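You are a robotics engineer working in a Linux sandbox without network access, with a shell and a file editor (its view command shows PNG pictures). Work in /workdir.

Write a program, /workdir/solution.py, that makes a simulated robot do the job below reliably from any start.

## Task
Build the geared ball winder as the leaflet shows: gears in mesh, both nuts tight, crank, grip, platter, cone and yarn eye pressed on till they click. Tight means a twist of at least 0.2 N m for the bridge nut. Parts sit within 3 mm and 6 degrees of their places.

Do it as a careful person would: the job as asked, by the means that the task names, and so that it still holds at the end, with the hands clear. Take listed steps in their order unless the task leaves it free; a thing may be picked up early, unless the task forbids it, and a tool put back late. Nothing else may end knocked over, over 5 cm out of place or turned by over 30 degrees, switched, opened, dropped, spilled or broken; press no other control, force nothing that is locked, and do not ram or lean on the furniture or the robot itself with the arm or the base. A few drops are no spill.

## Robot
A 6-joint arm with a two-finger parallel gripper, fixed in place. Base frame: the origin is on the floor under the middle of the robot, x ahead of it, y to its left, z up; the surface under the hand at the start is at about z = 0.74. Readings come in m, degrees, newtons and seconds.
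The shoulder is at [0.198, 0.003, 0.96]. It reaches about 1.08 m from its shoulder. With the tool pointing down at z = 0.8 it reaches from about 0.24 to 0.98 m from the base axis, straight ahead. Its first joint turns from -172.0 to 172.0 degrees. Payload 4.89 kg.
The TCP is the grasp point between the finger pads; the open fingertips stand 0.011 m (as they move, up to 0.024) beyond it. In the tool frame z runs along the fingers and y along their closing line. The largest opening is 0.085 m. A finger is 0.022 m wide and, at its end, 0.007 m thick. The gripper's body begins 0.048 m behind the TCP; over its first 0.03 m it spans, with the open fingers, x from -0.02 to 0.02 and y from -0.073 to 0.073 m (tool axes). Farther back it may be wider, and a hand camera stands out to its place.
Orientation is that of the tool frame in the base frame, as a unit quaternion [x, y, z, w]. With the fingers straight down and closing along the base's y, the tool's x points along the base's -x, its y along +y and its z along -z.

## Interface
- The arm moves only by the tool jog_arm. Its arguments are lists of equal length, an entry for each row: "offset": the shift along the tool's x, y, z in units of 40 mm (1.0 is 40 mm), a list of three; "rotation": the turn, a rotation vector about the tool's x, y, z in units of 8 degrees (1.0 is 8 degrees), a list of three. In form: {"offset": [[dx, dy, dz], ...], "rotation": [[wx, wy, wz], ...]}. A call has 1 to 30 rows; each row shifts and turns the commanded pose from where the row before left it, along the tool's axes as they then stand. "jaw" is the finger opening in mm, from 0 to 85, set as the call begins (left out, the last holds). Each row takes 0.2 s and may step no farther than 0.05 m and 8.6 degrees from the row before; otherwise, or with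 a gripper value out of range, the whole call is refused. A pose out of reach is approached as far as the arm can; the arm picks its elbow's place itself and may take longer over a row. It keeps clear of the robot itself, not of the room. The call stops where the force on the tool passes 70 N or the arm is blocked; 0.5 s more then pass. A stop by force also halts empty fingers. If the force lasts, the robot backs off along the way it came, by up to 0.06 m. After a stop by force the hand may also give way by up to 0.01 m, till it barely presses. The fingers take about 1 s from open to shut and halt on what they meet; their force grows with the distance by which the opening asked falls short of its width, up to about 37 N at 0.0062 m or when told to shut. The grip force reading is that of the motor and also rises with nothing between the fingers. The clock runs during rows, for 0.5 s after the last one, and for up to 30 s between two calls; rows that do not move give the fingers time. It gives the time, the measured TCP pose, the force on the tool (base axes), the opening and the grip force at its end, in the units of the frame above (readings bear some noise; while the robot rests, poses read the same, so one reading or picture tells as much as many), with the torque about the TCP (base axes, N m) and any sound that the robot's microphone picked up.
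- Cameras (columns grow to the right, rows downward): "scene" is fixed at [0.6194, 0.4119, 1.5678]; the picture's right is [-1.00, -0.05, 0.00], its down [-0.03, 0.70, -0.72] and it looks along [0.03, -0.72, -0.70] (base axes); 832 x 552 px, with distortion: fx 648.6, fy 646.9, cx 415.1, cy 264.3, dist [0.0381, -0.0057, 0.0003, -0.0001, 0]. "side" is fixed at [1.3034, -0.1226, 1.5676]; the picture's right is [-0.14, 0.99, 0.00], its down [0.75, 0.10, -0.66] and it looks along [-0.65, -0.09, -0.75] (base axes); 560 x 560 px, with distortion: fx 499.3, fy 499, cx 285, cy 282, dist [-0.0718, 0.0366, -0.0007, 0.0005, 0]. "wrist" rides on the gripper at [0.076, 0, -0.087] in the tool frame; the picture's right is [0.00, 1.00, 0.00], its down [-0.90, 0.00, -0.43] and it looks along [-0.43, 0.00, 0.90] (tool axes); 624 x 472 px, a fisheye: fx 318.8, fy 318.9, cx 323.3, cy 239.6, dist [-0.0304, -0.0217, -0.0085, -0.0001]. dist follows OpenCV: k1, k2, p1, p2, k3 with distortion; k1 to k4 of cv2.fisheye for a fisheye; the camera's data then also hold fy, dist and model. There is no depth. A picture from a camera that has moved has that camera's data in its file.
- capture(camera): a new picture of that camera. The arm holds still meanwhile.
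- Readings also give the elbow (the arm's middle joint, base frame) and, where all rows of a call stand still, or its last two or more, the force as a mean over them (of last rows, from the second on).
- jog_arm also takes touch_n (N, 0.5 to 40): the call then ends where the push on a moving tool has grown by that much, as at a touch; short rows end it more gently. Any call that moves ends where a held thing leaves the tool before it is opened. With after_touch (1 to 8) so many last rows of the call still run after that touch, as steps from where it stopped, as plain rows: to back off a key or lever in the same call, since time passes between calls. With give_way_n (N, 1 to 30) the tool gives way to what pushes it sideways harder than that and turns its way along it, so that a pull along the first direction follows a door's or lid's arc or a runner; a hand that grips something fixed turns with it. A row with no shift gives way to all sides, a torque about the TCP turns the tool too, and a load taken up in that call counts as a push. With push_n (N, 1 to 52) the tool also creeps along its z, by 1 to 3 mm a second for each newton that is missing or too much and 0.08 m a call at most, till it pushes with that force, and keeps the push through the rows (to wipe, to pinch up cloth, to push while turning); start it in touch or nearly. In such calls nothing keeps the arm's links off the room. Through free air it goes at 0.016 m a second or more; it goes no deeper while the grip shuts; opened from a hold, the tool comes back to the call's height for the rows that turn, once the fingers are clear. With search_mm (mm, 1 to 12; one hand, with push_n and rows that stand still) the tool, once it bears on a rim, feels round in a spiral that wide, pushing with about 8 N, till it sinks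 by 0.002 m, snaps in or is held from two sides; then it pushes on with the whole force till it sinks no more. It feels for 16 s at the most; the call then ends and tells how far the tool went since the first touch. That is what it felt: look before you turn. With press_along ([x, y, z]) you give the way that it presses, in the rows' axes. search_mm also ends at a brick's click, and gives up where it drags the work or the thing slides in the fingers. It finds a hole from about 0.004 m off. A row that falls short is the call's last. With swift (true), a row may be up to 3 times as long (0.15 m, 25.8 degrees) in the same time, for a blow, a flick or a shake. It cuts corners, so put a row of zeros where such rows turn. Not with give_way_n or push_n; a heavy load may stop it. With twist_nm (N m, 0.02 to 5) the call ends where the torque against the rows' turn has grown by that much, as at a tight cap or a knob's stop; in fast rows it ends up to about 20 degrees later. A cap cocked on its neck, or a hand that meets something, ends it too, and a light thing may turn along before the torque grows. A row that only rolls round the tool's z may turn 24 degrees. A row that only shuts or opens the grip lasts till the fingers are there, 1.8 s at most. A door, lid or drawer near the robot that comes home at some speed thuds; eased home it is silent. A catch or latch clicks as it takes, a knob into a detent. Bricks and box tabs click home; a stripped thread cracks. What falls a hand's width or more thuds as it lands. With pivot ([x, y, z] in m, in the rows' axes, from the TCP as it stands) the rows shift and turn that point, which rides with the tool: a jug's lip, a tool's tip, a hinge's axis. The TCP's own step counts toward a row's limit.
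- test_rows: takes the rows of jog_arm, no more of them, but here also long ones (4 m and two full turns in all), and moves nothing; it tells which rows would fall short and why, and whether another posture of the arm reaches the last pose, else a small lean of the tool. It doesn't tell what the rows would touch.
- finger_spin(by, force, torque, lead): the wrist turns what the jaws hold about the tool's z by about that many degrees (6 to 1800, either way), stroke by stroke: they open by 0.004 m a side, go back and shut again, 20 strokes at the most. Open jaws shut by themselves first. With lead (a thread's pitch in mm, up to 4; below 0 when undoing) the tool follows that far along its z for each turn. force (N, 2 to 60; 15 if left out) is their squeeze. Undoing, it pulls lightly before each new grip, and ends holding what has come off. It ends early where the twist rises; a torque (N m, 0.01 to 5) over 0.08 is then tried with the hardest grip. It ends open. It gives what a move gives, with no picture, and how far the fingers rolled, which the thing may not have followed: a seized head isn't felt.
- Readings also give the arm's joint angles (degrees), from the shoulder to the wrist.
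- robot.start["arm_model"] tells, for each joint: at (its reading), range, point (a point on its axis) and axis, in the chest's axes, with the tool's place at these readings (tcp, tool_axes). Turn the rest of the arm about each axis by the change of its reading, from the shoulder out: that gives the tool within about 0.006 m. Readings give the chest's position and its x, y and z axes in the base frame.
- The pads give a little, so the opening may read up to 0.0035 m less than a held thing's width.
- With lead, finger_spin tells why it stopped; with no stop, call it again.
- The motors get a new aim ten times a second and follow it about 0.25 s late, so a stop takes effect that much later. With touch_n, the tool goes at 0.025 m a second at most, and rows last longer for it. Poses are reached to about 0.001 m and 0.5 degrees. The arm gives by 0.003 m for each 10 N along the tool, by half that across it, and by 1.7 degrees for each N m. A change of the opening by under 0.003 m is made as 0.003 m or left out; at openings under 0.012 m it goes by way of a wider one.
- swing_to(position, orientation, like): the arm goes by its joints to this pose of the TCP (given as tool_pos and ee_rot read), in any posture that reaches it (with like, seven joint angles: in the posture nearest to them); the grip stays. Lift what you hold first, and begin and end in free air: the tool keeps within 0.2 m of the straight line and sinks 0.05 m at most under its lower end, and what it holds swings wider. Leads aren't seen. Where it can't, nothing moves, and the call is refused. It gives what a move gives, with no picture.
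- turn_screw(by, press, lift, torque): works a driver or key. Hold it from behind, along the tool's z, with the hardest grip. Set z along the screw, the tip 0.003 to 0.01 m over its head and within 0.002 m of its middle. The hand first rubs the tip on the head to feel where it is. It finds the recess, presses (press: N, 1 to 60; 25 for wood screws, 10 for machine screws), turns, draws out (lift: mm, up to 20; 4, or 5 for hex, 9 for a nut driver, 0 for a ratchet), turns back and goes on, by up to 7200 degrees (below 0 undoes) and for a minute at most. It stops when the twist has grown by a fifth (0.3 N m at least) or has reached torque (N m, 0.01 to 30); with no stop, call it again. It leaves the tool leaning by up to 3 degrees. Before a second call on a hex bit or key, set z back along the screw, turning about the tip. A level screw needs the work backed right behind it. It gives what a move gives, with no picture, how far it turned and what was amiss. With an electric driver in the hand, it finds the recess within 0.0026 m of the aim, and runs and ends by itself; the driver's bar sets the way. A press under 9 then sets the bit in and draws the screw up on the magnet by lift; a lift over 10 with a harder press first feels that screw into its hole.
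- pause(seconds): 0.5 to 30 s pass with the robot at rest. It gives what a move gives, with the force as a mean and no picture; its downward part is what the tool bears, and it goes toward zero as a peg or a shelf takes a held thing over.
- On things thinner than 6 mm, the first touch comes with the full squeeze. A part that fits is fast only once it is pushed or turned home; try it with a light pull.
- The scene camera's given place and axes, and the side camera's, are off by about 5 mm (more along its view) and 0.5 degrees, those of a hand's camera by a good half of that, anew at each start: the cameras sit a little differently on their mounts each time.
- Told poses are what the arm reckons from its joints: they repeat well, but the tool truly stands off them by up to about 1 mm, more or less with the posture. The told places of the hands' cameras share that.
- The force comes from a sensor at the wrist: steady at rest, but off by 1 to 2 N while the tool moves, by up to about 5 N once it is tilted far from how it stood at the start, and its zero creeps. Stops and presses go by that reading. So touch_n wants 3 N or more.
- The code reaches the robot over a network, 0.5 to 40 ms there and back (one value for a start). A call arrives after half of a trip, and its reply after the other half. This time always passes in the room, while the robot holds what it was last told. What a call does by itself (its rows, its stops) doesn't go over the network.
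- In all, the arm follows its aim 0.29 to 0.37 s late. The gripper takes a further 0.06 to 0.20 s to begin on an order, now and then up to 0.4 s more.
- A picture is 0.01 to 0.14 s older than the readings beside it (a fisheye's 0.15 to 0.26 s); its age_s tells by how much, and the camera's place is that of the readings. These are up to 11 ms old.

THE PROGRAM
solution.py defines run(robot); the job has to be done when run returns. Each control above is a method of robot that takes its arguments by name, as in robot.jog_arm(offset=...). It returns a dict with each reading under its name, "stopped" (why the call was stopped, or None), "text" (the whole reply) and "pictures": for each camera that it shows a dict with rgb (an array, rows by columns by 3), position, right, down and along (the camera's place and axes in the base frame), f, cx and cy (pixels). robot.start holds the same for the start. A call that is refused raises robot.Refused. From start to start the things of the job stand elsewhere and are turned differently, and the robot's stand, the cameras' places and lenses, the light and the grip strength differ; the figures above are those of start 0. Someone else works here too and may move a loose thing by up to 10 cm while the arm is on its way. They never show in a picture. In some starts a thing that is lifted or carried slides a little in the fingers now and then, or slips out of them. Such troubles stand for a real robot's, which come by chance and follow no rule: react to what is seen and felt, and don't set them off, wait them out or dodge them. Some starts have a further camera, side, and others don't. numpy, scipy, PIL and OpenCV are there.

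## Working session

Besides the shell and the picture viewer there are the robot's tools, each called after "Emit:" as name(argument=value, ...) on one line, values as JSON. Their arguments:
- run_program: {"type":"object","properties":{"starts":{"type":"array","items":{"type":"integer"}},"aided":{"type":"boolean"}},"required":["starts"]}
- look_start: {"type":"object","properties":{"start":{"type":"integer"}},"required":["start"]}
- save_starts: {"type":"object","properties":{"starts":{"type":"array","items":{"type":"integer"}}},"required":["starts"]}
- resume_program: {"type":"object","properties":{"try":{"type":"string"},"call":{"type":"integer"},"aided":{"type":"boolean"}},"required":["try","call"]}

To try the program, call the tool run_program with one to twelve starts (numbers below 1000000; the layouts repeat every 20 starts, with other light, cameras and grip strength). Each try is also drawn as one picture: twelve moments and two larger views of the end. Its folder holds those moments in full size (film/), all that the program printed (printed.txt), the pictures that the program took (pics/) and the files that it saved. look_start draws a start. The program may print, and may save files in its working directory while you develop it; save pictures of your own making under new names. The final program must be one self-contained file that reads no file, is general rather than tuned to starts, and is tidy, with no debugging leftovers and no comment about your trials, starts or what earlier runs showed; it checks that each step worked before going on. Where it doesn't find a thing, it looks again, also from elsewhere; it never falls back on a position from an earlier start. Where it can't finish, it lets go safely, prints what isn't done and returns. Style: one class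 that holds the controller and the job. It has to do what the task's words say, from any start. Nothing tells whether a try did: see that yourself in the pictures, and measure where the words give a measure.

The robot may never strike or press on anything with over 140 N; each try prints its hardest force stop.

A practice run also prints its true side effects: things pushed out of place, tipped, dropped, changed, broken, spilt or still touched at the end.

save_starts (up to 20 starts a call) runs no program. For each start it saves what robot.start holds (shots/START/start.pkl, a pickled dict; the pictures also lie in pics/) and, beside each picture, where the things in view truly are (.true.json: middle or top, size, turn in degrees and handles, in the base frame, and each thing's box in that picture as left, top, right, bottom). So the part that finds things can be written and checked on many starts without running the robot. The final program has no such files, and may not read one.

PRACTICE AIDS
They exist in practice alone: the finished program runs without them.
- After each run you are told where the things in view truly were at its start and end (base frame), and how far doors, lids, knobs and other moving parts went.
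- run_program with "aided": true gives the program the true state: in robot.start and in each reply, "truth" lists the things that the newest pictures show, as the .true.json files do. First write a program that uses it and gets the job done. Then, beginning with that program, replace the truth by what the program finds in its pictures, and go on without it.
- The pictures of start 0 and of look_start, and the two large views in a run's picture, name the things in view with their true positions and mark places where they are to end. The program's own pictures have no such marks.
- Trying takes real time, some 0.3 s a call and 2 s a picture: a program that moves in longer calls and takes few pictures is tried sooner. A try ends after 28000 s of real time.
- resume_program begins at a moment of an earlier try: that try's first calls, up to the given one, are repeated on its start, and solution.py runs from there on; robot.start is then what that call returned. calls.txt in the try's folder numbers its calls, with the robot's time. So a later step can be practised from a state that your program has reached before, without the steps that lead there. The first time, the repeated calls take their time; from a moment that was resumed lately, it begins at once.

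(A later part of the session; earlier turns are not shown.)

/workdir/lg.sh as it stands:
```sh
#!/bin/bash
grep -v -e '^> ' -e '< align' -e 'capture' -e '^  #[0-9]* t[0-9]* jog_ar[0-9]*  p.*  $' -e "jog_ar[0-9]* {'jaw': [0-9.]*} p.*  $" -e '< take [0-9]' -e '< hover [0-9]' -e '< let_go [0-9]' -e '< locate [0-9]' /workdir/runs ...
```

```bash
cd /workdir && ./lg.sh 016_start1 170 | grep -v -e '< spot' -e top_grasp | sed "s/, 'press_along': [^}]*//"
```

```text
< confirm 0s True 0.91 [330.12 -13.91 -11.77] tilt81.1 yaw142.0 TRUE-belief [ 0.7  0.8 -0.1] tilt83 yaw44 z[0.741, 0.779]
< righting 1s 42 leans 45 36 [320.   0. -21.] tilt0.0 yaw-105.2
    support in take 0.96
  #330 t641 jog_ar10 {'touch_n': 7} p[298.6   4.5   4.7] F[ 3.2 -2.1  0.2] g42.4   
< check_hand 0s in_hand [-14.     0.06  38.16] axis[ 0.59  0.01 -0.8 ] x2.1 agree 0.20 TRUE-belief [ 1.8  0.6 -0.4] tilt84 yaw41 z[0.762, 0.799]
< check_hand 0s in_hand [-13.5   -0.15  38.1 ] axis[ 0.59 -0.03 -0.8 ] x-0.9 agree 0.69 TRUE-belief [0.5 0.4 1.4] tilt1 yaw95 z[0.761, 0.8]
  #339 t656 jog_ar6 {'touch_n': 3} p[322.3  11.9  17.1] F[-2.1 -1.5  1.6] g25.2 TOUCH6  
< confirm 0s True 0.95 [321.19   0.48 -21.35] tilt0.0 yaw135.1 TRUE-belief [1.4 0.4 0.4] tilt0 yaw93 z[0.748, 0.786]
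    support in take 0.95
  #352 t674 jog_ar10 {'touch_n': 7} p[321.3   0.3  20.2] F[-0.4 -0.9 -0.1] g42.4   
< check_hand 0s in_hand [-0.23 -0.57 41.63] axis[ 0.   -0.01 -1.  ] x135.0 agree 0.72 TRUE-belief [0.9 0.  0.5] tilt0 yaw93 z[0.768, 0.806]
< check_hand 0s in_hand [ 0.03 -0.6  41.71] axis[ 0.01 -0.01 -1.  ] x135.1 agree 0.59 TRUE-belief [1.  0.3 0.2] tilt0 yaw123 z[0.829, 0.867]
  #361 t687 jog_ar10 {'touch_n': 6} p[-113.     0.1   81.1] F[-0.3  0.8  5. ] g25.6   
< insert 1s over 0.1 [-111.9     0.57   39.41] tilt0.5 yaw164.9
  #362 t689 jog_ar7 {'push_n': 12} p[-113.5    0.7   80.8] F[-1.4  0.3 11.2] g25.6   
  #363 t691 jog_ar7 {'push_n': 19} p[-113.6    0.4   79.6] F[-1.8  1.6 17.3] g25.6  {'heard': 'snap'} 
< click 4s True over -1.3
< seated 1s True [-111.83    0.66   38.39] tilt0.4 yaw165.2 TRUE-belief [0.2 0.9 0.8] tilt0 yaw123 z[0.808, 0.846]
== checkpoint 368 grip
    support in take 0.57
  #373 t706 jog_ar10 {'touch_n': 7} p[399.8  65.4  50.9] F[ 0.2 -1.   0.3] g27.5   
< check_hand 0s in_hand [ 0.46 -1.07 70.32] axis[ 0.    0.01 -1.  ] x-104.6 agree 0.31 TRUE-belief [-0.1  1.   0.4] tilt0 yaw0 z[0.779, 0.865]
< check_hand 0s in_hand [ 0.77 -1.3  70.37] axis[ 0.    0.02 -1.  ] x-104.6 agree 0.49 TRUE-belief [ 0.4 -0.   0.9] tilt1 yaw29 z[0.773, 0.859]
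< check_hand 0s in_hand [ 1.05 -1.1  70.4 ] axis[ 0.    0.02 -1.  ] x-104.5 agree 0.48 TRUE-belief [ 0.6 -0.1  1. ] tilt1 yaw29 z[0.774, 0.859]
  #385 t720 jog_ar9 {'touch_n': 6} p[102.6 -52.   54.3] F[-0.4 -0.9 -0.4] g11.5   
< insert 1s over -2.1 [103.18 -53.05 -16.08] tilt0.4 yaw29.8
  #386 t722 jog_ar7 {'push_n': 12} p[102.6 -51.7  53.8] F[-1.9  1.2 11. ] g11.5   
  #387 t724 jog_ar7 {'push_n': 19} p[102.6 -51.8  53.6] F[-2.9  2.3 17.8] g11.5   
  #388 t726 jog_ar7 {'push_n': 25} p[102.2 -51.6  53.5] F[-3.3  1.6 23.8] g11.5   
  #389 t728 jog_ar7 {'push_n': 31} p[102.2 -50.7  51.1] F[-2.1  2.  27.9] g11.5   
< click 7s False over -5.1
< seated 1s True [102.43 -51.18 -19.31] tilt0.6 yaw29.9 TRUE-belief [-1.1  2.3  2.9] tilt0 yaw29 z[0.753, 0.838]
== checkpoint 394 pillar
< confirm 1s True 0.81 [ 286.15 -129.33   -7.58] tilt107.6 yaw-11.7 TRUE-belief [ 0.5  0.5 -0.2] tilt109 yaw-11 z[0.742, 0.77]
< righting 1s None
< freeing 0s [ 283.17 -104.08   -8.14] tilt107.6 yaw-11.7
    support in take 0.82
  #405 t750 jog_ar10 {'touch_n': 7} p[ 284.  -140.7    6.5] F[-0.1 -0.7  0.1] g33.6   
< check_hand 0s in_hand [-10.63  -0.82  14.61] axis[ 0.96 -0.01  0.29] x-90.1 agree 0.46 TRUE-belief [ 0.8  0.5 -0.4] tilt108 yaw-10 z[0.761, 0.789]
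< check_hand 0s in_hand [-10.8   -0.83  14.86] axis[ 0.96 -0.    0.27] x-89.9 agree 0.47 TRUE-belief [ 1.   0.5 -0.7] tilt108 yaw-10 z[0.753, 0.782]
  #414 t759 jog_ar6 {'touch_n': 3} p[ 279.9 -114.7    6.6] F[-0.1 -0.9  1.2] g19.1 TOUCH6  
< confirm 1s True 0.80 [ 282.85 -103.07   -7.5 ] tilt108.5 yaw-10.7 TRUE-belief [0.5 0.7 0. ] tilt109 yaw-10 z[0.742, 0.77]
< righting 1s None
< freeing 0s [ 283.06 -104.15   -7.96] tilt108.5 yaw-10.7
    support in take 0.81
  #427 t777 jog_ar10 {'touch_n': 7} p[ 280.8 -114.5    6.1] F[ 0.4 -1.  -0.2] g33.6   
< check_hand 0s in_hand [-11.36  -0.68  14.14] axis[ 0.95 -0.01  0.3 ] x-90.7 agree 0.45 TRUE-belief [0.6 0.7 0.1] tilt108 yaw-10 z[0.762, 0.79]
< check_hand 0s in_hand [-11.31  -1.22  14.36] axis[ 0.96 -0.    0.29] x-90.1 agree 0.47 TRUE-belief [ 0.7  0.3 -0.1] tilt109 yaw-11 z[0.754, 0.782]
  #436 t786 jog_ar6 {'touch_n': 3} p[ 279.4 -115.     6.1] F[-0.3 -1.1  0.5] g18.9 TOUCH6  
< confirm 1s True 0.82 [ 282.46 -103.39   -8.3 ] tilt107.8 yaw-10.8 TRUE-belief [0.6 0.2 0.6] tilt109 yaw-10 z[0.742, 0.77]
< righting 1s None
< freeing 0s [ 282.99 -104.06   -8.1 ] tilt107.8 yaw-10.8
    support in take 0.84
  #449 t805 jog_ar10 {'touch_n': 7} p[ 279.9 -114.8    5.2] F[ 0.  -1.   0.1] g34.4   
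< check_hand 0s in_hand [-11.61  -0.82  13.77] axis[ 0.96 -0.01  0.29] x-90.1 agree 0.47 TRUE-belief [1.2 0.3 0.1] tilt108 yaw-10 z[0.762, 0.79]
< check_hand 0s in_hand [-11.56  -0.74  13.93] axis[ 0.96 -0.01  0.28] x-90.2 agree 0.49 TRUE-belief [ 1.2  0.9 -0.2] tilt109 yaw-11 z[0.753, 0.782]
  #458 t814 jog_ar6 {'touch_n': 3} p[ 280.1 -116.     5.9] F[-0.2 -1.2  0.6] g18.9 TOUCH6  
< confirm 1s True 0.83 [ 283.64 -104.24   -7.89] tilt108.3 yaw-11.5 TRUE-belief [0.8 0.4 0.4] tilt109 yaw-11 z[0.742, 0.77]
< righting 1s None
< freeing 0s [ 283.19 -104.15   -8.  ] tilt108.3 yaw-11.5
    support in take 0.83
  #471 t832 jog_ar10 {'touch_n': 7} p[ 281.5 -115.5    6. ] F[-0.2 -0.9  0.3] g34.0   
< check_hand 0s in_hand [-11.26  -0.82  14.19] axis[ 0.95 -0.01  0.31] x-90.2 agree 0.47 TRUE-belief [ 0.8  0.5 -0.1] tilt108 yaw-10 z[0.761, 0.789]
< check_hand 0s in_hand [-11.25  -1.01  14.33] axis[ 0.95 -0.01  0.3 ] x-90.2 agree 0.46 TRUE-belief [0.9 0.7 0.3] tilt109 yaw-11 z[0.753, 0.782]
  #480 t841 jog_ar7 {'touch_n': 3} p[ 279.4 -114.7    6.3] F[-0.3 -1.1  0.8] g18.9 TOUCH7  
< confirm 1s True 0.81 [ 282.54 -103.7    -7.78] tilt107.7 yaw-11.7 TRUE-belief [0.6 0.9 0.1] tilt109 yaw-11 z[0.742, 0.77]
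< righting 1s None
< freeing 0s [ 283.25 -104.11   -8.11] tilt107.7 yaw-11.7
    support in take 0.82
  #493 t860 jog_ar10 {'touch_n': 7} p[ 279.6 -114.9    6.4] F[-0.4 -1.3  0.2] g34.0   
< check_hand 0s in_hand [-11.2   -1.01  14.63] axis[0.96 0.   0.29] x-89.8 agree 0.47 TRUE-belief [ 1.5  0.7 -0.5] tilt109 yaw-11 z[0.761, 0.789]
< check_hand 0s in_hand [-11.31  -1.16  14.84] axis[ 0.96 -0.    0.28] x-89.9 agree 0.47 TRUE-belief [ 1.4 -0.2 -0.1] tilt109 yaw-11 z[0.754, 0.782]
  #502 t869 jog_ar7 {'touch_n': 3} p[ 279.6 -115.4    6.9] F[-0.2 -1.3  0.5] g18.9 TOUCH6  
< recover 0s 
< confirm 1s True 0.81 [ 283.15 -103.84   -7.6 ] tilt108.7 yaw-12.9 TRUE-belief [1.  0.2 0.2] tilt109 yaw-12 z[0.742, 0.77]
< righting 1s None
< freeing 0s [ 283.39 -104.23   -7.94] tilt108.7 yaw-12.9
    support in take 0.81
  #517 t890 jog_ar10 {'touch_n': 7} p[ 280.6 -115.5    6.1] F[-0.4 -0.6 -0.1] g34.4   
< check_hand 0s in_hand [-11.57  -1.1   14.1 ] axis[0.95 0.01 0.31] x-88.9 agree 0.48 TRUE-belief [ 1.   0.4 -0.1] tilt108 yaw-12 z[0.762, 0.79]
< check_hand 0s in_hand [-11.57  -1.44  14.48] axis[0.96 0.01 0.29] x-89.0 agree 0.47 TRUE-belief [0.9 0.4 0. ] tilt109 yaw-12 z[0.754, 0.782]
  #526 t899 jog_ar6 {'touch_n': 3} p[ 279.1 -115.5    6.8] F[-0.2 -0.7  0.3] g18.9 TOUCH6  
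< confirm 1s True 0.83 [ 282.84 -103.16   -8.33] tilt107.9 yaw-12.3 TRUE-belief [0.3 0.4 0.7] tilt109 yaw-12 z[0.742, 0.77]
< righting 1s None
< freeing 0s [ 283.42 -104.17   -8.06] tilt107.9 yaw-12.3
    support in take 0.83
  #539 t918 jog_ar10 {'touch_n': 7} p[ 280.6 -114.5    5.7] F[ 0.  -0.9  0.1] g34.4   
< check_hand 0s in_hand [-11.19  -0.88  14.21] axis[ 0.96 -0.01  0.29] x-90.6 agree 0.48 TRUE-belief [0.5 0.5 0.9] tilt109 yaw-11 z[0.761, 0.79]
< check_hand 0s in_hand [-10.94  -0.85  14.24] axis[ 0.96 -0.01  0.29] x-90.8 agree 0.47 TRUE-belief [0.7 0.3 0.3] tilt109 yaw-12 z[0.754, 0.782]
  #548 t927 jog_ar6 {'touch_n': 3} p[ 280.3 -114.8    5.8] F[-0.3 -1.   0.8] g18.9 TOUCH6  
< confirm 1s True 0.84 [ 283.83 -103.91   -7.92] tilt108.2 yaw-12.8 TRUE-belief [1.4 0.5 0.4] tilt109 yaw-12 z[0.742, 0.77]
< righting 1s None
< freeing 0s [ 283.58 -104.22   -8.02] tilt108.2 yaw-12.8
    support in take 0.81
  #561 t946 jog_ar10 {'touch_n': 7} p[ 281.8 -115.3    6.1] F[ 0.1 -1.2 -0.3] g34.0   
< check_hand 0s in_hand [-11.71  -0.45  14.48] axis[ 0.95 -0.02  0.3 ] x-91.5 agree 0.47 TRUE-belief [ 0.6  0.4 -0.3] tilt108 yaw-10 z[0.761, 0.789]
< check_hand 0s in_hand [-11.77  -1.21  14.66] axis[ 0.96 -0.01  0.29] x-90.8 agree 0.48 TRUE-belief [0.8 0.6 0.3] tilt109 yaw-13 z[0.753, 0.782]
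  #570 t954 jog_ar7 {'touch_n': 3} p[ 280.  -115.2    6.8] F[-0.2 -0.6  0. ] g19.1 TOUCH6  
< confirm 1s True 0.81 [ 283.69 -103.49   -7.93] tilt108.5 yaw-13.0 TRUE-belief [1.  0.7 0.5] tilt109 yaw-12 z[0.742, 0.77]
< righting 1s None
< freeing 0s [ 283.56 -104.25   -7.96] tilt108.5 yaw-13.0
    support in take 0.81
  #583 t973 jog_ar10 {'touch_n': 7} p[ 281.1 -114.4    5.6] F[ 0.1 -1.   0. ] g33.6   
< check_hand 0s in_hand [-10.65  -0.52  13.98] axis[ 0.95 -0.02  0.3 ] x-90.8 agree 0.46 TRUE-belief [ 0.9  0.3 -0.2] tilt109 yaw-11 z[0.761, 0.789]
< check_hand 0s in_hand [-11.26  -0.76  14.02] axis[ 0.95 -0.02  0.3 ] x-90.6 agree 0.47 TRUE-belief [0.7 0.8 0.3] tilt110 yaw-12 z[0.754, 0.782]
  #592 t981 jog_ar7 {'touch_n': 3} p[ 280.1 -115.7    5.9] F[-0.4 -0.5  0.3] g19.1 TOUCH7  
< confirm 1s True 0.83 [ 283.7  -104.83   -7.3 ] tilt107.9 yaw-13.9 TRUE-belief [ 0.8  0.6 -0.3] tilt109 yaw-13 z[0.742, 0.77]
< righting 0s 34 leans 30 64 [ 281.16 -116.05  -18.82] tilt14.0 yaw-15.3
    support in take 0.83
  #605 t1000 jog_ar10 {'touch_n': 7} p[ 278.5 -126.8    6.7] F[ 0.6  0.4 -0.1] g34.0   
< check_hand 0s in_hand [-11.99  -0.43  22.96] axis[ 0.98 -0.02 -0.2 ] x-91.5 agree 0.24 TRUE-belief [ 1.7 -0.8 -0.5] tilt109 yaw-13 z[0.762, 0.79]
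< check_hand 0s in_hand [-11.75  -1.06  22.87] axis[ 0.98 -0.01 -0.2 ] x-90.7 agree 0.22 TRUE-belief [ 1.3  1.4 -1.6] tilt15 yaw-16 z[0.758, 0.796]
  #614 t1010 jog_ar7 {'touch_n': 3} p[ 284.7 -100.5    3.3] F[-3.5 -0.4  1.9] g19.1 TOUCH6  
< recover 0s 
< confirm 1s True 0.78 [ 281.37 -115.53  -20.58] tilt0.0 yaw165.3 TRUE-belief [ 1.2  1.2 -0.3] tilt0 yaw-15 z[0.748, 0.782]
    support in take 0.84
  #629 t1032 jog_ar10 {'touch_n': 7} p[ 275.3 -113.8    8.7] F[ 1.3 -0.9  0. ] g34.4   
< check_hand 0s in_hand [-1.97 -0.13 29.77] axis[ 0.26  0.   -0.96] x-179.4 agree 0.24 TRUE-belief [1.3 0.9 0.3] tilt0 yaw-15 z[0.769, 0.803]
< check_hand 0s in_hand [-3.91 -0.39 29.57] axis[ 0.27 -0.   -0.96] x179.4 agree 0.52 TRUE-belief [1.  0.3 0. ] tilt0 yaw-149 z[0.839, 0.873]
< check_hand 0s in_hand [-4.34 -0.45 29.56] axis[ 0.28  0.   -0.96] x-179.8 agree 0.51 TRUE-belief [1.2 0.3 0.1] tilt1 yaw-150 z[0.839, 0.873]
  #641 t1048 jog_ar8 {'touch_n': 6} p[106.2 -48.7  98.4] F[-1.6 -0.5 -0.4] g18.1 TOUCH3  
  #642 t1065 jog_ar7 {'push_n': 9} p[105.1 -51.7  98.5] F[-2.  -0.4  7.9] g18.1  {'the tool went since the first touc
  #644 t1068 jog_ar7 {'touch_n': 6} p[105.5 -51.3  89.7] F[-2.  -0.8  1.8] g18.1 TOUCH6  
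  #645 t1085 jog_ar7 {'push_n': 9} p[107.6 -49.6  88.9] F[-2.1 -0.4  7.8] g18.1  {'the tool went since the first touc
  #647 t1087 jog_ar4 {'touch_n': 6} p[107.5 -49.2  89.3] F[-1.9 -0.3  2.2] g18.1 TOUCH3  
  #648 t1104 jog_ar7 {'push_n': 9} p[107.5 -52.   88.9] F[-2.   0.1  8. ] g18.1  {'the tool went since the first touc
< insert RAISED RuntimeError('the eye did not go down onto its seat')
< recover 2s 
< check_hand 0s in_hand [-4.13 -0.78 29.57] axis[ 0.28  0.01 -0.96] x-178.6 agree 0.55 TRUE-belief [0.4 0.5 0.6] tilt1 yaw-151 z[0.84, 0.874]
  #656 t1112 jog_ar8 {'touch_n': 6} p[105.9 -49.3  89.3] F[-2.4  0.1  1.7] g18.1 TOUCH7  
  #657 t1129 jog_ar7 {'push_n': 9} p[105.6 -51.3  88.8] F[-2.3  0.   7.9] g18.1  {'the tool went since the first touc
  #659 t1131 jog_ar4 {'touch_n': 6} p[106. -51.  89.] F[-1.8 -0.4  0.9] g18.1 TOUCH4  
  #660 t1148 jog_ar7 {'push_n': 9} p[108.5 -51.7  89. ] F[-2.  -0.4  7.8] g18.1  {'the tool went since the first touc
  #662 t1150 jog_ar4 {'touch_n': 6} p[108.5 -50.7  89. ] F[-2.  -0.4  1.4] g18.1 TOUCH3  
  #663 t1168 jog_ar7 {'push_n': 9} p[108.  -54.4  88.7] F[-1.5 -0.1  7.9] g18.1  {'the tool went since the first touc
< insert RAISED RuntimeError('the eye did not go down onto its seat')
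< recover 2s 
< check_hand 0s in_hand [-4.2  -0.76 29.55] axis[ 0.29  0.01 -0.96] x-178.1 agree 0.55 TRUE-belief [0.7 0.7 1. ] tilt0 yaw-150 z[0.841, 0.875]
  #671 t1175 jog_ar8 {'touch_n': 6} p[106.3 -49.3  97.7] F[-1.8 -0.4  0.4] g18.1 TOUCH4  
  #672 t1193 jog_ar7 {'push_n': 9} p[106.3 -51.2  88.7] F[-2.4  0.   7.5] g18.1  {'the tool went since the first touc
  #674 t1195 jog_ar4 {'touch_n': 6} p[106.1 -51.2  88.9] F[-2.  -0.4  1.1] g18.1 TOUCH3  
  #675 t1212 jog_ar7 {'push_n': 9} p[109.1 -51.7  88.8] F[-2.  -0.4  7.9] g18.1  {'the tool went since the first touc
  #677 t1214 jog_ar4 {'touch_n': 6} p[109.  -51.4  89. ] F[-1.8  0.   1.7] g18.1 TOUCH4  
  #678 t1231 jog_ar7 {'push_n': 9} p[108.6 -53.4  88.8] F[-1.7 -0.1  7.9] g18.1  {'the tool went since the first touc
< insert RAISED RuntimeError('the eye did not go down onto its seat')
< recover 2s 
< check_hand 0s in_hand [-4.64 -0.85 29.45] axis[ 0.29  0.   -0.96] x-178.2 agree 0.56 TRUE-belief [0.6 0.7 1.1] tilt1 yaw-149 z[0.841, 0.875]
  #686 t1239 jog_ar8 {'touch_n': 6} p[105.8 -48.5  89.2] F[-2.4 -0.3  1.5] g18.1 TOUCH8  
  #687 t1256 jog_ar7 {'push_n': 9} p[107.3 -50.   88.9] F[-2.5 -0.4  7.9] g18.1  {'the tool went since the first touc
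  #689 t1258 jog_ar4 {'touch_n': 6} p[107.4 -50.2  89.2] F[-2.  -0.4  1.8] g18.1 TOUCH3  
  #690 t1275 jog_ar7 {'push_n': 9} p[110.1 -50.3  88.5] F[-2.  -0.2  8.1] g18.1  {'the tool went since the first touc
  #692 t1277 jog_ar4 {'touch_n': 6} p[109.7 -50.4  88.8] F[-1.7 -0.3  2.5] g18.1 TOUCH3  
  #693 t1294 jog_ar7 {'push_n': 9} p[111.9 -50.5  88.7] F[-1.5 -0.2  8. ] g18.1  {'the tool went since the first touc
< insert RAISED RuntimeError('the eye did not go down onto its seat')
< recover 2s 
Traceback (most recent call last):
  File "solution.py", line 1284, in run
    b.fit_part(*st); save(b,st[0].name)
    ~~~~~~~~~~^^^^^
  File "solution.py", line 1177, in fit_part
    raise RuntimeError(f"the {part.name} is not fitted")
RuntimeError: the eye is not fitted
```

```bash
cd /workdir; wc -l src/*.py; cat build.sh; cat src/a_geom.py
```

```text
  296 src/a_geom.py
   96 src/b_kit.py
  149 src/c_see.py
  261 src/d_arm.py
  114 src/e_find.py
   74 src/f_grasp.py
   66 src/g_place.py
   69 src/h_turn.py
   80 src/i_job.py
    0 src/z_run.py
 1205 total
#!/bin/bash
# build.sh [experiment file] : concatenates src/*.py (+ t_dev.py + experiment) into solution.py
cd /workdir; cat src/[a-y]_*.py > core.py
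if [ -n "$1" ]; then cat core.py t_dev.py $1 > solution.py; else cat core.py src/z_run.py > solution.py; fi
python3 -c "import ast;ast.parse(open('/workdir/solution.py').read())"
"""Builds the geared ball winder from the parts on the kit board.

Parts are found in the pictures by matching solid models of them. Lengths are in millimetres and
angles in degrees; a pose is a 4 x 4 matrix in the robot's base frame unless its name says otherwise.
"""
import itertools
from functools import lru_cache
from types import SimpleNamespace as Record

import cv2
import numpy as np
from scipy.spatial import ConvexHull
from scipy.spatial.transform import Rotation

X, Y, Z = np.eye(3)


# ---------------------------------------------------------------- poses

def unit(v):
    v = np.asarray(v, float)
    return v / (np.linalg.norm(v, axis=-1, keepdims=True) + 1e-12)


def shift(x=0.0, y=0.0, z=0.0):
    pose = np.eye(4)
    pose[:3, 3] = x, y, z
    return pose


def turn(axis, angle=1.0):
    pose = np.eye(4)
    pose[:3, :3] = Rotation.from_rotvec(np.multiply(axis, angle), degrees=True).as_matrix()
    return pose


def frame(origin, z_axis, x_hint):
    z_axis = unit(z_axis)
    y_axis = unit(np.cross(z_axis, x_hint))
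    pose = shift(*origin)
    pose[:3, :3] = np.column_stack([np.cross(y_axis, z_axis), y_axis, z_axis])
    return pose


def inverse(pose):
    return np.linalg.inv(pose)


def carried(pose, points):
    return np.asarray(points, float) @ pose[:3, :3].T + pose[:3, 3]


def nudged(pose, step):
    """The pose shifted by step[:3] and turned by step[3:], both along its own axes."""
    return pose @ shift(*step[:3]) @ turn(step[3:])


def difference(a, b):
    """The step that nudges pose a into pose b."""
    step = inverse(a) @ b
    return np.r_[step[:3, 3], Rotation.from_matrix(step[:3, :3]).as_rotvec(degrees=True)]


def heading(v):
    return float(np.degrees(np.arctan2(v[1], v[0])))


def level(angle):
    return turn(Z, angle)[:3, 0]


def wrapped(angle, period=360.0):
    return (angle + period / 2) % period - period / 2


def angle_between(a, b):
    return float(np.degrees(np.arccos(np.clip(unit(a) @ unit(b), -1, 1))))


def length(v):
    return float(np.linalg.norm(v))


# ---------------------------------------------------------------- solids

def lathe(*profile, at=(0, 0), sides=40):
    """Corner points of a convex turned piece; the profile lists (radius, height)."""
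    a = np.arange(sides) * 2 * np.pi / sides
    return np.vstack([np.c_[at[0] + r * np.cos(a), at[1] + r * np.sin(a), np.full(sides, z)] for r, z in profile])


def peg(radius, low, high, bevel=0.0, at=(0, 0)):
    return lathe((radius, low), (radius, high - bevel), (radius - bevel, high), at=at)


def block(xs, ys, zs):
    return np.array(list(itertools.product(xs, ys, zs)), float)


def around(piece, count):
    return [carried(turn(Z, 360 * k / count), piece) for k in range(count)]


def solid(pieces, holes=(), spacing=1.2):
    """A union of convex pieces with points along its edges. A hole is (x, y, z, radius, +1 or -1 for its face)."""
    hulls = [ConvexHull(piece) for piece in pieces]
    planes = [np.unique(hull.equations.round(5), axis=0) for hull in hulls]
    body = Record(pieces=[hull.points[hull.vertices] for hull in hulls], planes=np.vstack(planes),
                  starts=np.cumsum([0] + [len(p) for p in planes[:-1]]))
    edges = []
    for index, hull in enumerate(hulls):
        face, corner = np.nonzero(hull.neighbors > np.arange(len(hull.neighbors))[:, None])
        n1, n2 = hull.equations[face, :3], hull.equations[hull.neighbors[face, corner], :3]
        a, b = (hull.points[hull.simplices[face, (corner + k) % 3]] for k in (1, 2))
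        bend = np.sum(n1 * n2, axis=1)
        counts = np.maximum(1, np.rint(np.linalg.norm(b - a, axis=1) / spacing)).astype(int) * (bend < 0.99999)
        i = np.repeat(np.arange(len(a)), counts)
        share = (np.arange(len(i)) - (np.cumsum(counts) - counts)[i] + 0.5) / counts[i]
        points = a[i] + (b - a)[i] * share[:, None]
        exposed = np.all(np.delete(piece_distances(body, points), index, axis=1) > 0.1, axis=1)
        edges.append(np.c_[points, unit(b - a)[i], n1[i], n2[i], bend[i] < 0.6][exposed])
    for x, y, z, radius, side in holes:
        radial = lathe((1, 0), sides=int(9 * radius / spacing))
        normal = np.tile(side * Z, (len(radial), 1))
        edges.append(np.c_[radius * radial + (x, y, z), np.cross(Z, radial), normal, normal, np.ones(len(radial))])
    edges = np.random.default_rng(0).permutation(np.vstack(edges))
    body.points, body.tangents, body.left, body.right = np.split(edges[:, :12], 4, axis=1)
    body.sharp = edges[:, 12] > 0
    body.corners = np.vstack(body.pieces)
    body.probes = np.vstack([body.corners[::1 + len(body.corners) // 300], body.points[:250]])
    body.middle = (body.corners.min(axis=0) + body.corners.max(axis=0)) / 2
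    body.radius = np.linalg.norm(body.corners - body.middle, axis=1).max()
    return body


def piece_distances(body, points):
    """How far each point lies outside each piece (a lower bound; negative inside)."""
    return np.maximum.reduceat(points @ body.planes[:, :3].T + body.planes[:, 3], body.starts, axis=1)


def distance_between(body, pose, other, other_pose, far):
    """About how far two bodies are apart, up to far; negative if they overlap."""
    relative = inverse(other_pose) @ pose
    if piece_distances(other, carried(relative, [body.middle])).min() > body.radius + far:
        return far
    inward = piece_distances(body, carried(inverse(relative), [other.middle])).min()
    if inward > other.radius + far:
        return far
    return min(far, piece_distances(other, carried(relative, body.probes)).min(),
               piece_distances(body, carried(inverse(relative), other.probes)).min())


def lowest(body, pose):
    return carried(pose, body.corners)[:, 2].min()


def hidden(body, points, eye):
    """Which points the body hides from the eye, all in the body's frame."""
    near = points @ body.planes[:, :3].T + body.planes[:, 3] + 0.08
    far = body.planes[:, :3] @ eye + body.planes[:, 3]
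    crossing = near / np.where(near == far, 1e-9, near - far)
    enter = np.where(near > 0, np.where(far < 0, crossing, 2.0), 0.0)
    leave = np.where((near <= 0) & (far > 0), crossing, 1.0)
    return np.any(np.maximum.reduceat(enter, body.starts, axis=1) < np.minimum.reduceat(leave, body.starts, axis=1),
                  axis=1)


def visible_edges(body, eye, limit):
    """Edge points that the eye sees, their tangents, and whether they lie on a contour or a hole's rim."""
    sight = unit(eye - body.points)
    left, right = np.sum(body.left * sight, axis=1), np.sum(body.right * sight, axis=1)
    contour = (left * right < 0) | ((left == right) & (left > 0.4))
    chosen = np.flatnonzero(contour | (body.sharp & (np.maximum(left, right) > 0.15)))[:2 * limit]
    chosen = chosen[~hidden(body, body.points[chosen], eye)][:limit]
    return body.points[chosen], body.tangents[chosen], contour[chosen]


# ---------------------------------------------------------------- cameras

def make_view(picture):
    axes = np.column_stack([picture["right"], picture["down"], picture["along"]])
    pose = shift(*np.multiply(picture["position"], 1000))
    pose[:3, :3] = Rotation.from_matrix(axes).as_matrix()
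    return Record(rgb=np.asarray(picture["rgb"], np.float32), pose=pose, fisheye=picture.get("model") == "fisheye",
                  focal=np.array([picture["f"], picture.get("fy", picture["f"])]),
                  centre=np.array([picture["cx"], picture["cy"]]), dist=np.asarray(picture.get("dist", np.zeros(5))),
                  covers=[])


def to_pixels(view, local):
    """Pixels of points given in the camera's frame."""
    xy, depth, k = local[..., :2], local[..., 2:], view.dist
    if view.fisheye:
        radius = np.linalg.norm(xy, axis=-1, keepdims=True) + 1e-9
        theta = np.arctan2(radius, depth)
        t = np.minimum(theta, 1.25) ** 2
        xy = xy / radius * theta * (1 + t * (k[0] + t * (k[1] + t * (k[2] + t * k[3]))))
    else:
        xy = xy / np.maximum(depth, 1.0)
        t = np.minimum(np.sum(xy * xy, axis=-1, keepdims=True), 1.0)
        xy = xy * (1 + t * (k[0] + t * (k[1] + t * k[4])))
    return xy * view.focal + view.centre


def project(view, points):
    return to_pixels(view, carried(inverse(view.pose), points))


def in_picture(view, pixels, margin=4):
    inside = np.all((pixels > margin) & (pixels < np.array(view.rgb.shape[1::-1]) - 1 - margin), axis=-1)
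    if view.fisheye:
        inside &= np.linalg.norm((pixels - view.centre) / view.focal, axis=-1) < 1.0
    return inside


def sample(image, pixels):
    return cv2.remap(image, np.asarray(pixels, np.float32), None, cv2.INTER_LINEAR, borderMode=cv2.BORDER_REPLICATE)


# ---------------------------------------------------------------- fitting models to edges

def match_edges(view, body, pose, reach, limit=350):
    """Pairs the body's visible edge points with picture edges up to reach pixels across them."""
    local = inverse(view.pose) @ pose
    points, tangents, contour = visible_edges(body, inverse(local)[:3, 3], limit)
    pixels = to_pixels(view, carried(local, points))
    along = to_pixels(view, carried(local, points + 0.1 * tangents)) - pixels
    keep = in_picture(view, pixels)
    for cover, cover_pose in view.covers:
        into = inverse(cover_pose)
        keep &= ~hidden(cover, carried(into @ pose, points), carried(into, view.pose[:3, 3]))
    if keep.sum() < 8:
        return None
    points, pixels, along, contour = points[keep], pixels[keep], unit(along[keep]), contour[keep]
    across = along[:, ::-1] * (1, -1)
    steps = np.arange(-reach - 1.5, reach + 1.6, 0.5)
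    line = pixels[:, None] + steps[:, None] * across[:, None]
    profile = sum(sample(view.rgb, line + k * along[:, None]) for k in (-1, 0, 1)) / 3
    slope = np.linalg.norm(profile[:, 3:] - profile[:, :-3], axis=2)
    before, here, after = slope[:, :-2], slope[:, 1:-1], slope[:, 2:]
    places = (steps[3:] + steps[:-3])[1:-1] / 2
    merit = np.sqrt(np.minimum(here, 50)) * np.exp(-(places / reach) ** 2) * ((here >= before) & (here > after))
    best = np.arange(len(points)), merit.argmax(axis=1)
    offset = places[best[1]] + np.clip(0.25 * (after - before) / (2 * here - before - after + 1e-6), -0.25, 0.25)[best]
    target = pixels + offset[:, None] * across
    ends = sample(view.rgb, target[:, None] + np.array([-1.5, 1.5])[:, None] * along[:, None])
    askew = np.linalg.norm(ends[:, 0] - ends[:, 1], axis=1) / 2
    weight = np.clip((here[best] - 2.5 - askew) / (3 + 0.05 * ends.mean(axis=(1, 2))), 0, 1) * (merit[best] > 0)
    weight *= np.clip(2.5 - 4 * askew / (here[best] + 1), 0, 1)
    return Record(points=points, across=across, target=target, offset=offset, weight=weight, contour=contour)


def edge_rows(view, match, pose_of, size):
    """Misfit across the matched edges and its slopes for a camera-frame pose that depends on size numbers."""
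    def misfit(step):
        return np.sum((match.target - to_pixels(view, carried(pose_of(step), match.points))) * match.across, axis=1)
    base = misfit(np.zeros(size))
    return base, np.column_stack([(base - misfit(0.01 * e)) / 0.01 for e in np.eye(size)])


def robust_step(rows, scale, pull, spread):
    """A reweighted least-squares step from (misfit, slopes, weight) rows and a prior that pulls with that spread."""
    misfit, slopes, weight = (np.concatenate(column) for column in zip(*rows))
    prior = 1 / np.square(spread)
    step = np.zeros(len(prior))
    for _ in range(4):
        w = weight / (1 + ((misfit - slopes @ step) / scale) ** 2) / (2 * scale) ** 2
        step = np.linalg.solve((slopes.T * w) @ slopes + np.diag(prior), slopes.T @ (w * misfit) + prior * pull)
    return step


def fit_pose(views, body, guess, spread, axes=None, reaches=(6, 4, 3, 2, 2)):
    """Moves the guess along the axes (of the base frame, if none are given) till the model's edges lie on the
    pictures' edges. The spread tells how far it may be off in each of its six ways."""
    pivot = shift(*carried(guess, body.middle))
    if axes is not None:
        pivot[:3, :3] = axes[:3, :3]
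    rest, total = inverse(pivot) @ guess, np.zeros(6)
    for reach in reaches:
        rows = []
        for view in views:
            match = match_edges(view, body, nudged(pivot, total) @ rest, reach)
            if match:
                seen = inverse(view.pose) @ pivot
                rows.append((*edge_rows(view, match, lambda s: nudged(seen, total + s) @ rest, 6), match.weight))
        if rows:
            total = total + robust_step(rows, reach / 4, -total, np.add(spread, 1e-4))
    return nudged(pivot, total) @ rest


def edge_support(views, body, pose, tolerance=1.0):
    """The share of the model's contour that the pictures bear out."""
    matches = [m for m in (match_edges(view, body, pose, 2) for view in views) if m]
    hits = [np.sqrt(m.weight[m.contour]) * np.exp(-(m.offset[m.contour] / tolerance) ** 2 / 2) for m in matches]
    return float(np.concatenate(hits).mean()) if sum(map(len, hits)) else 0.0
```

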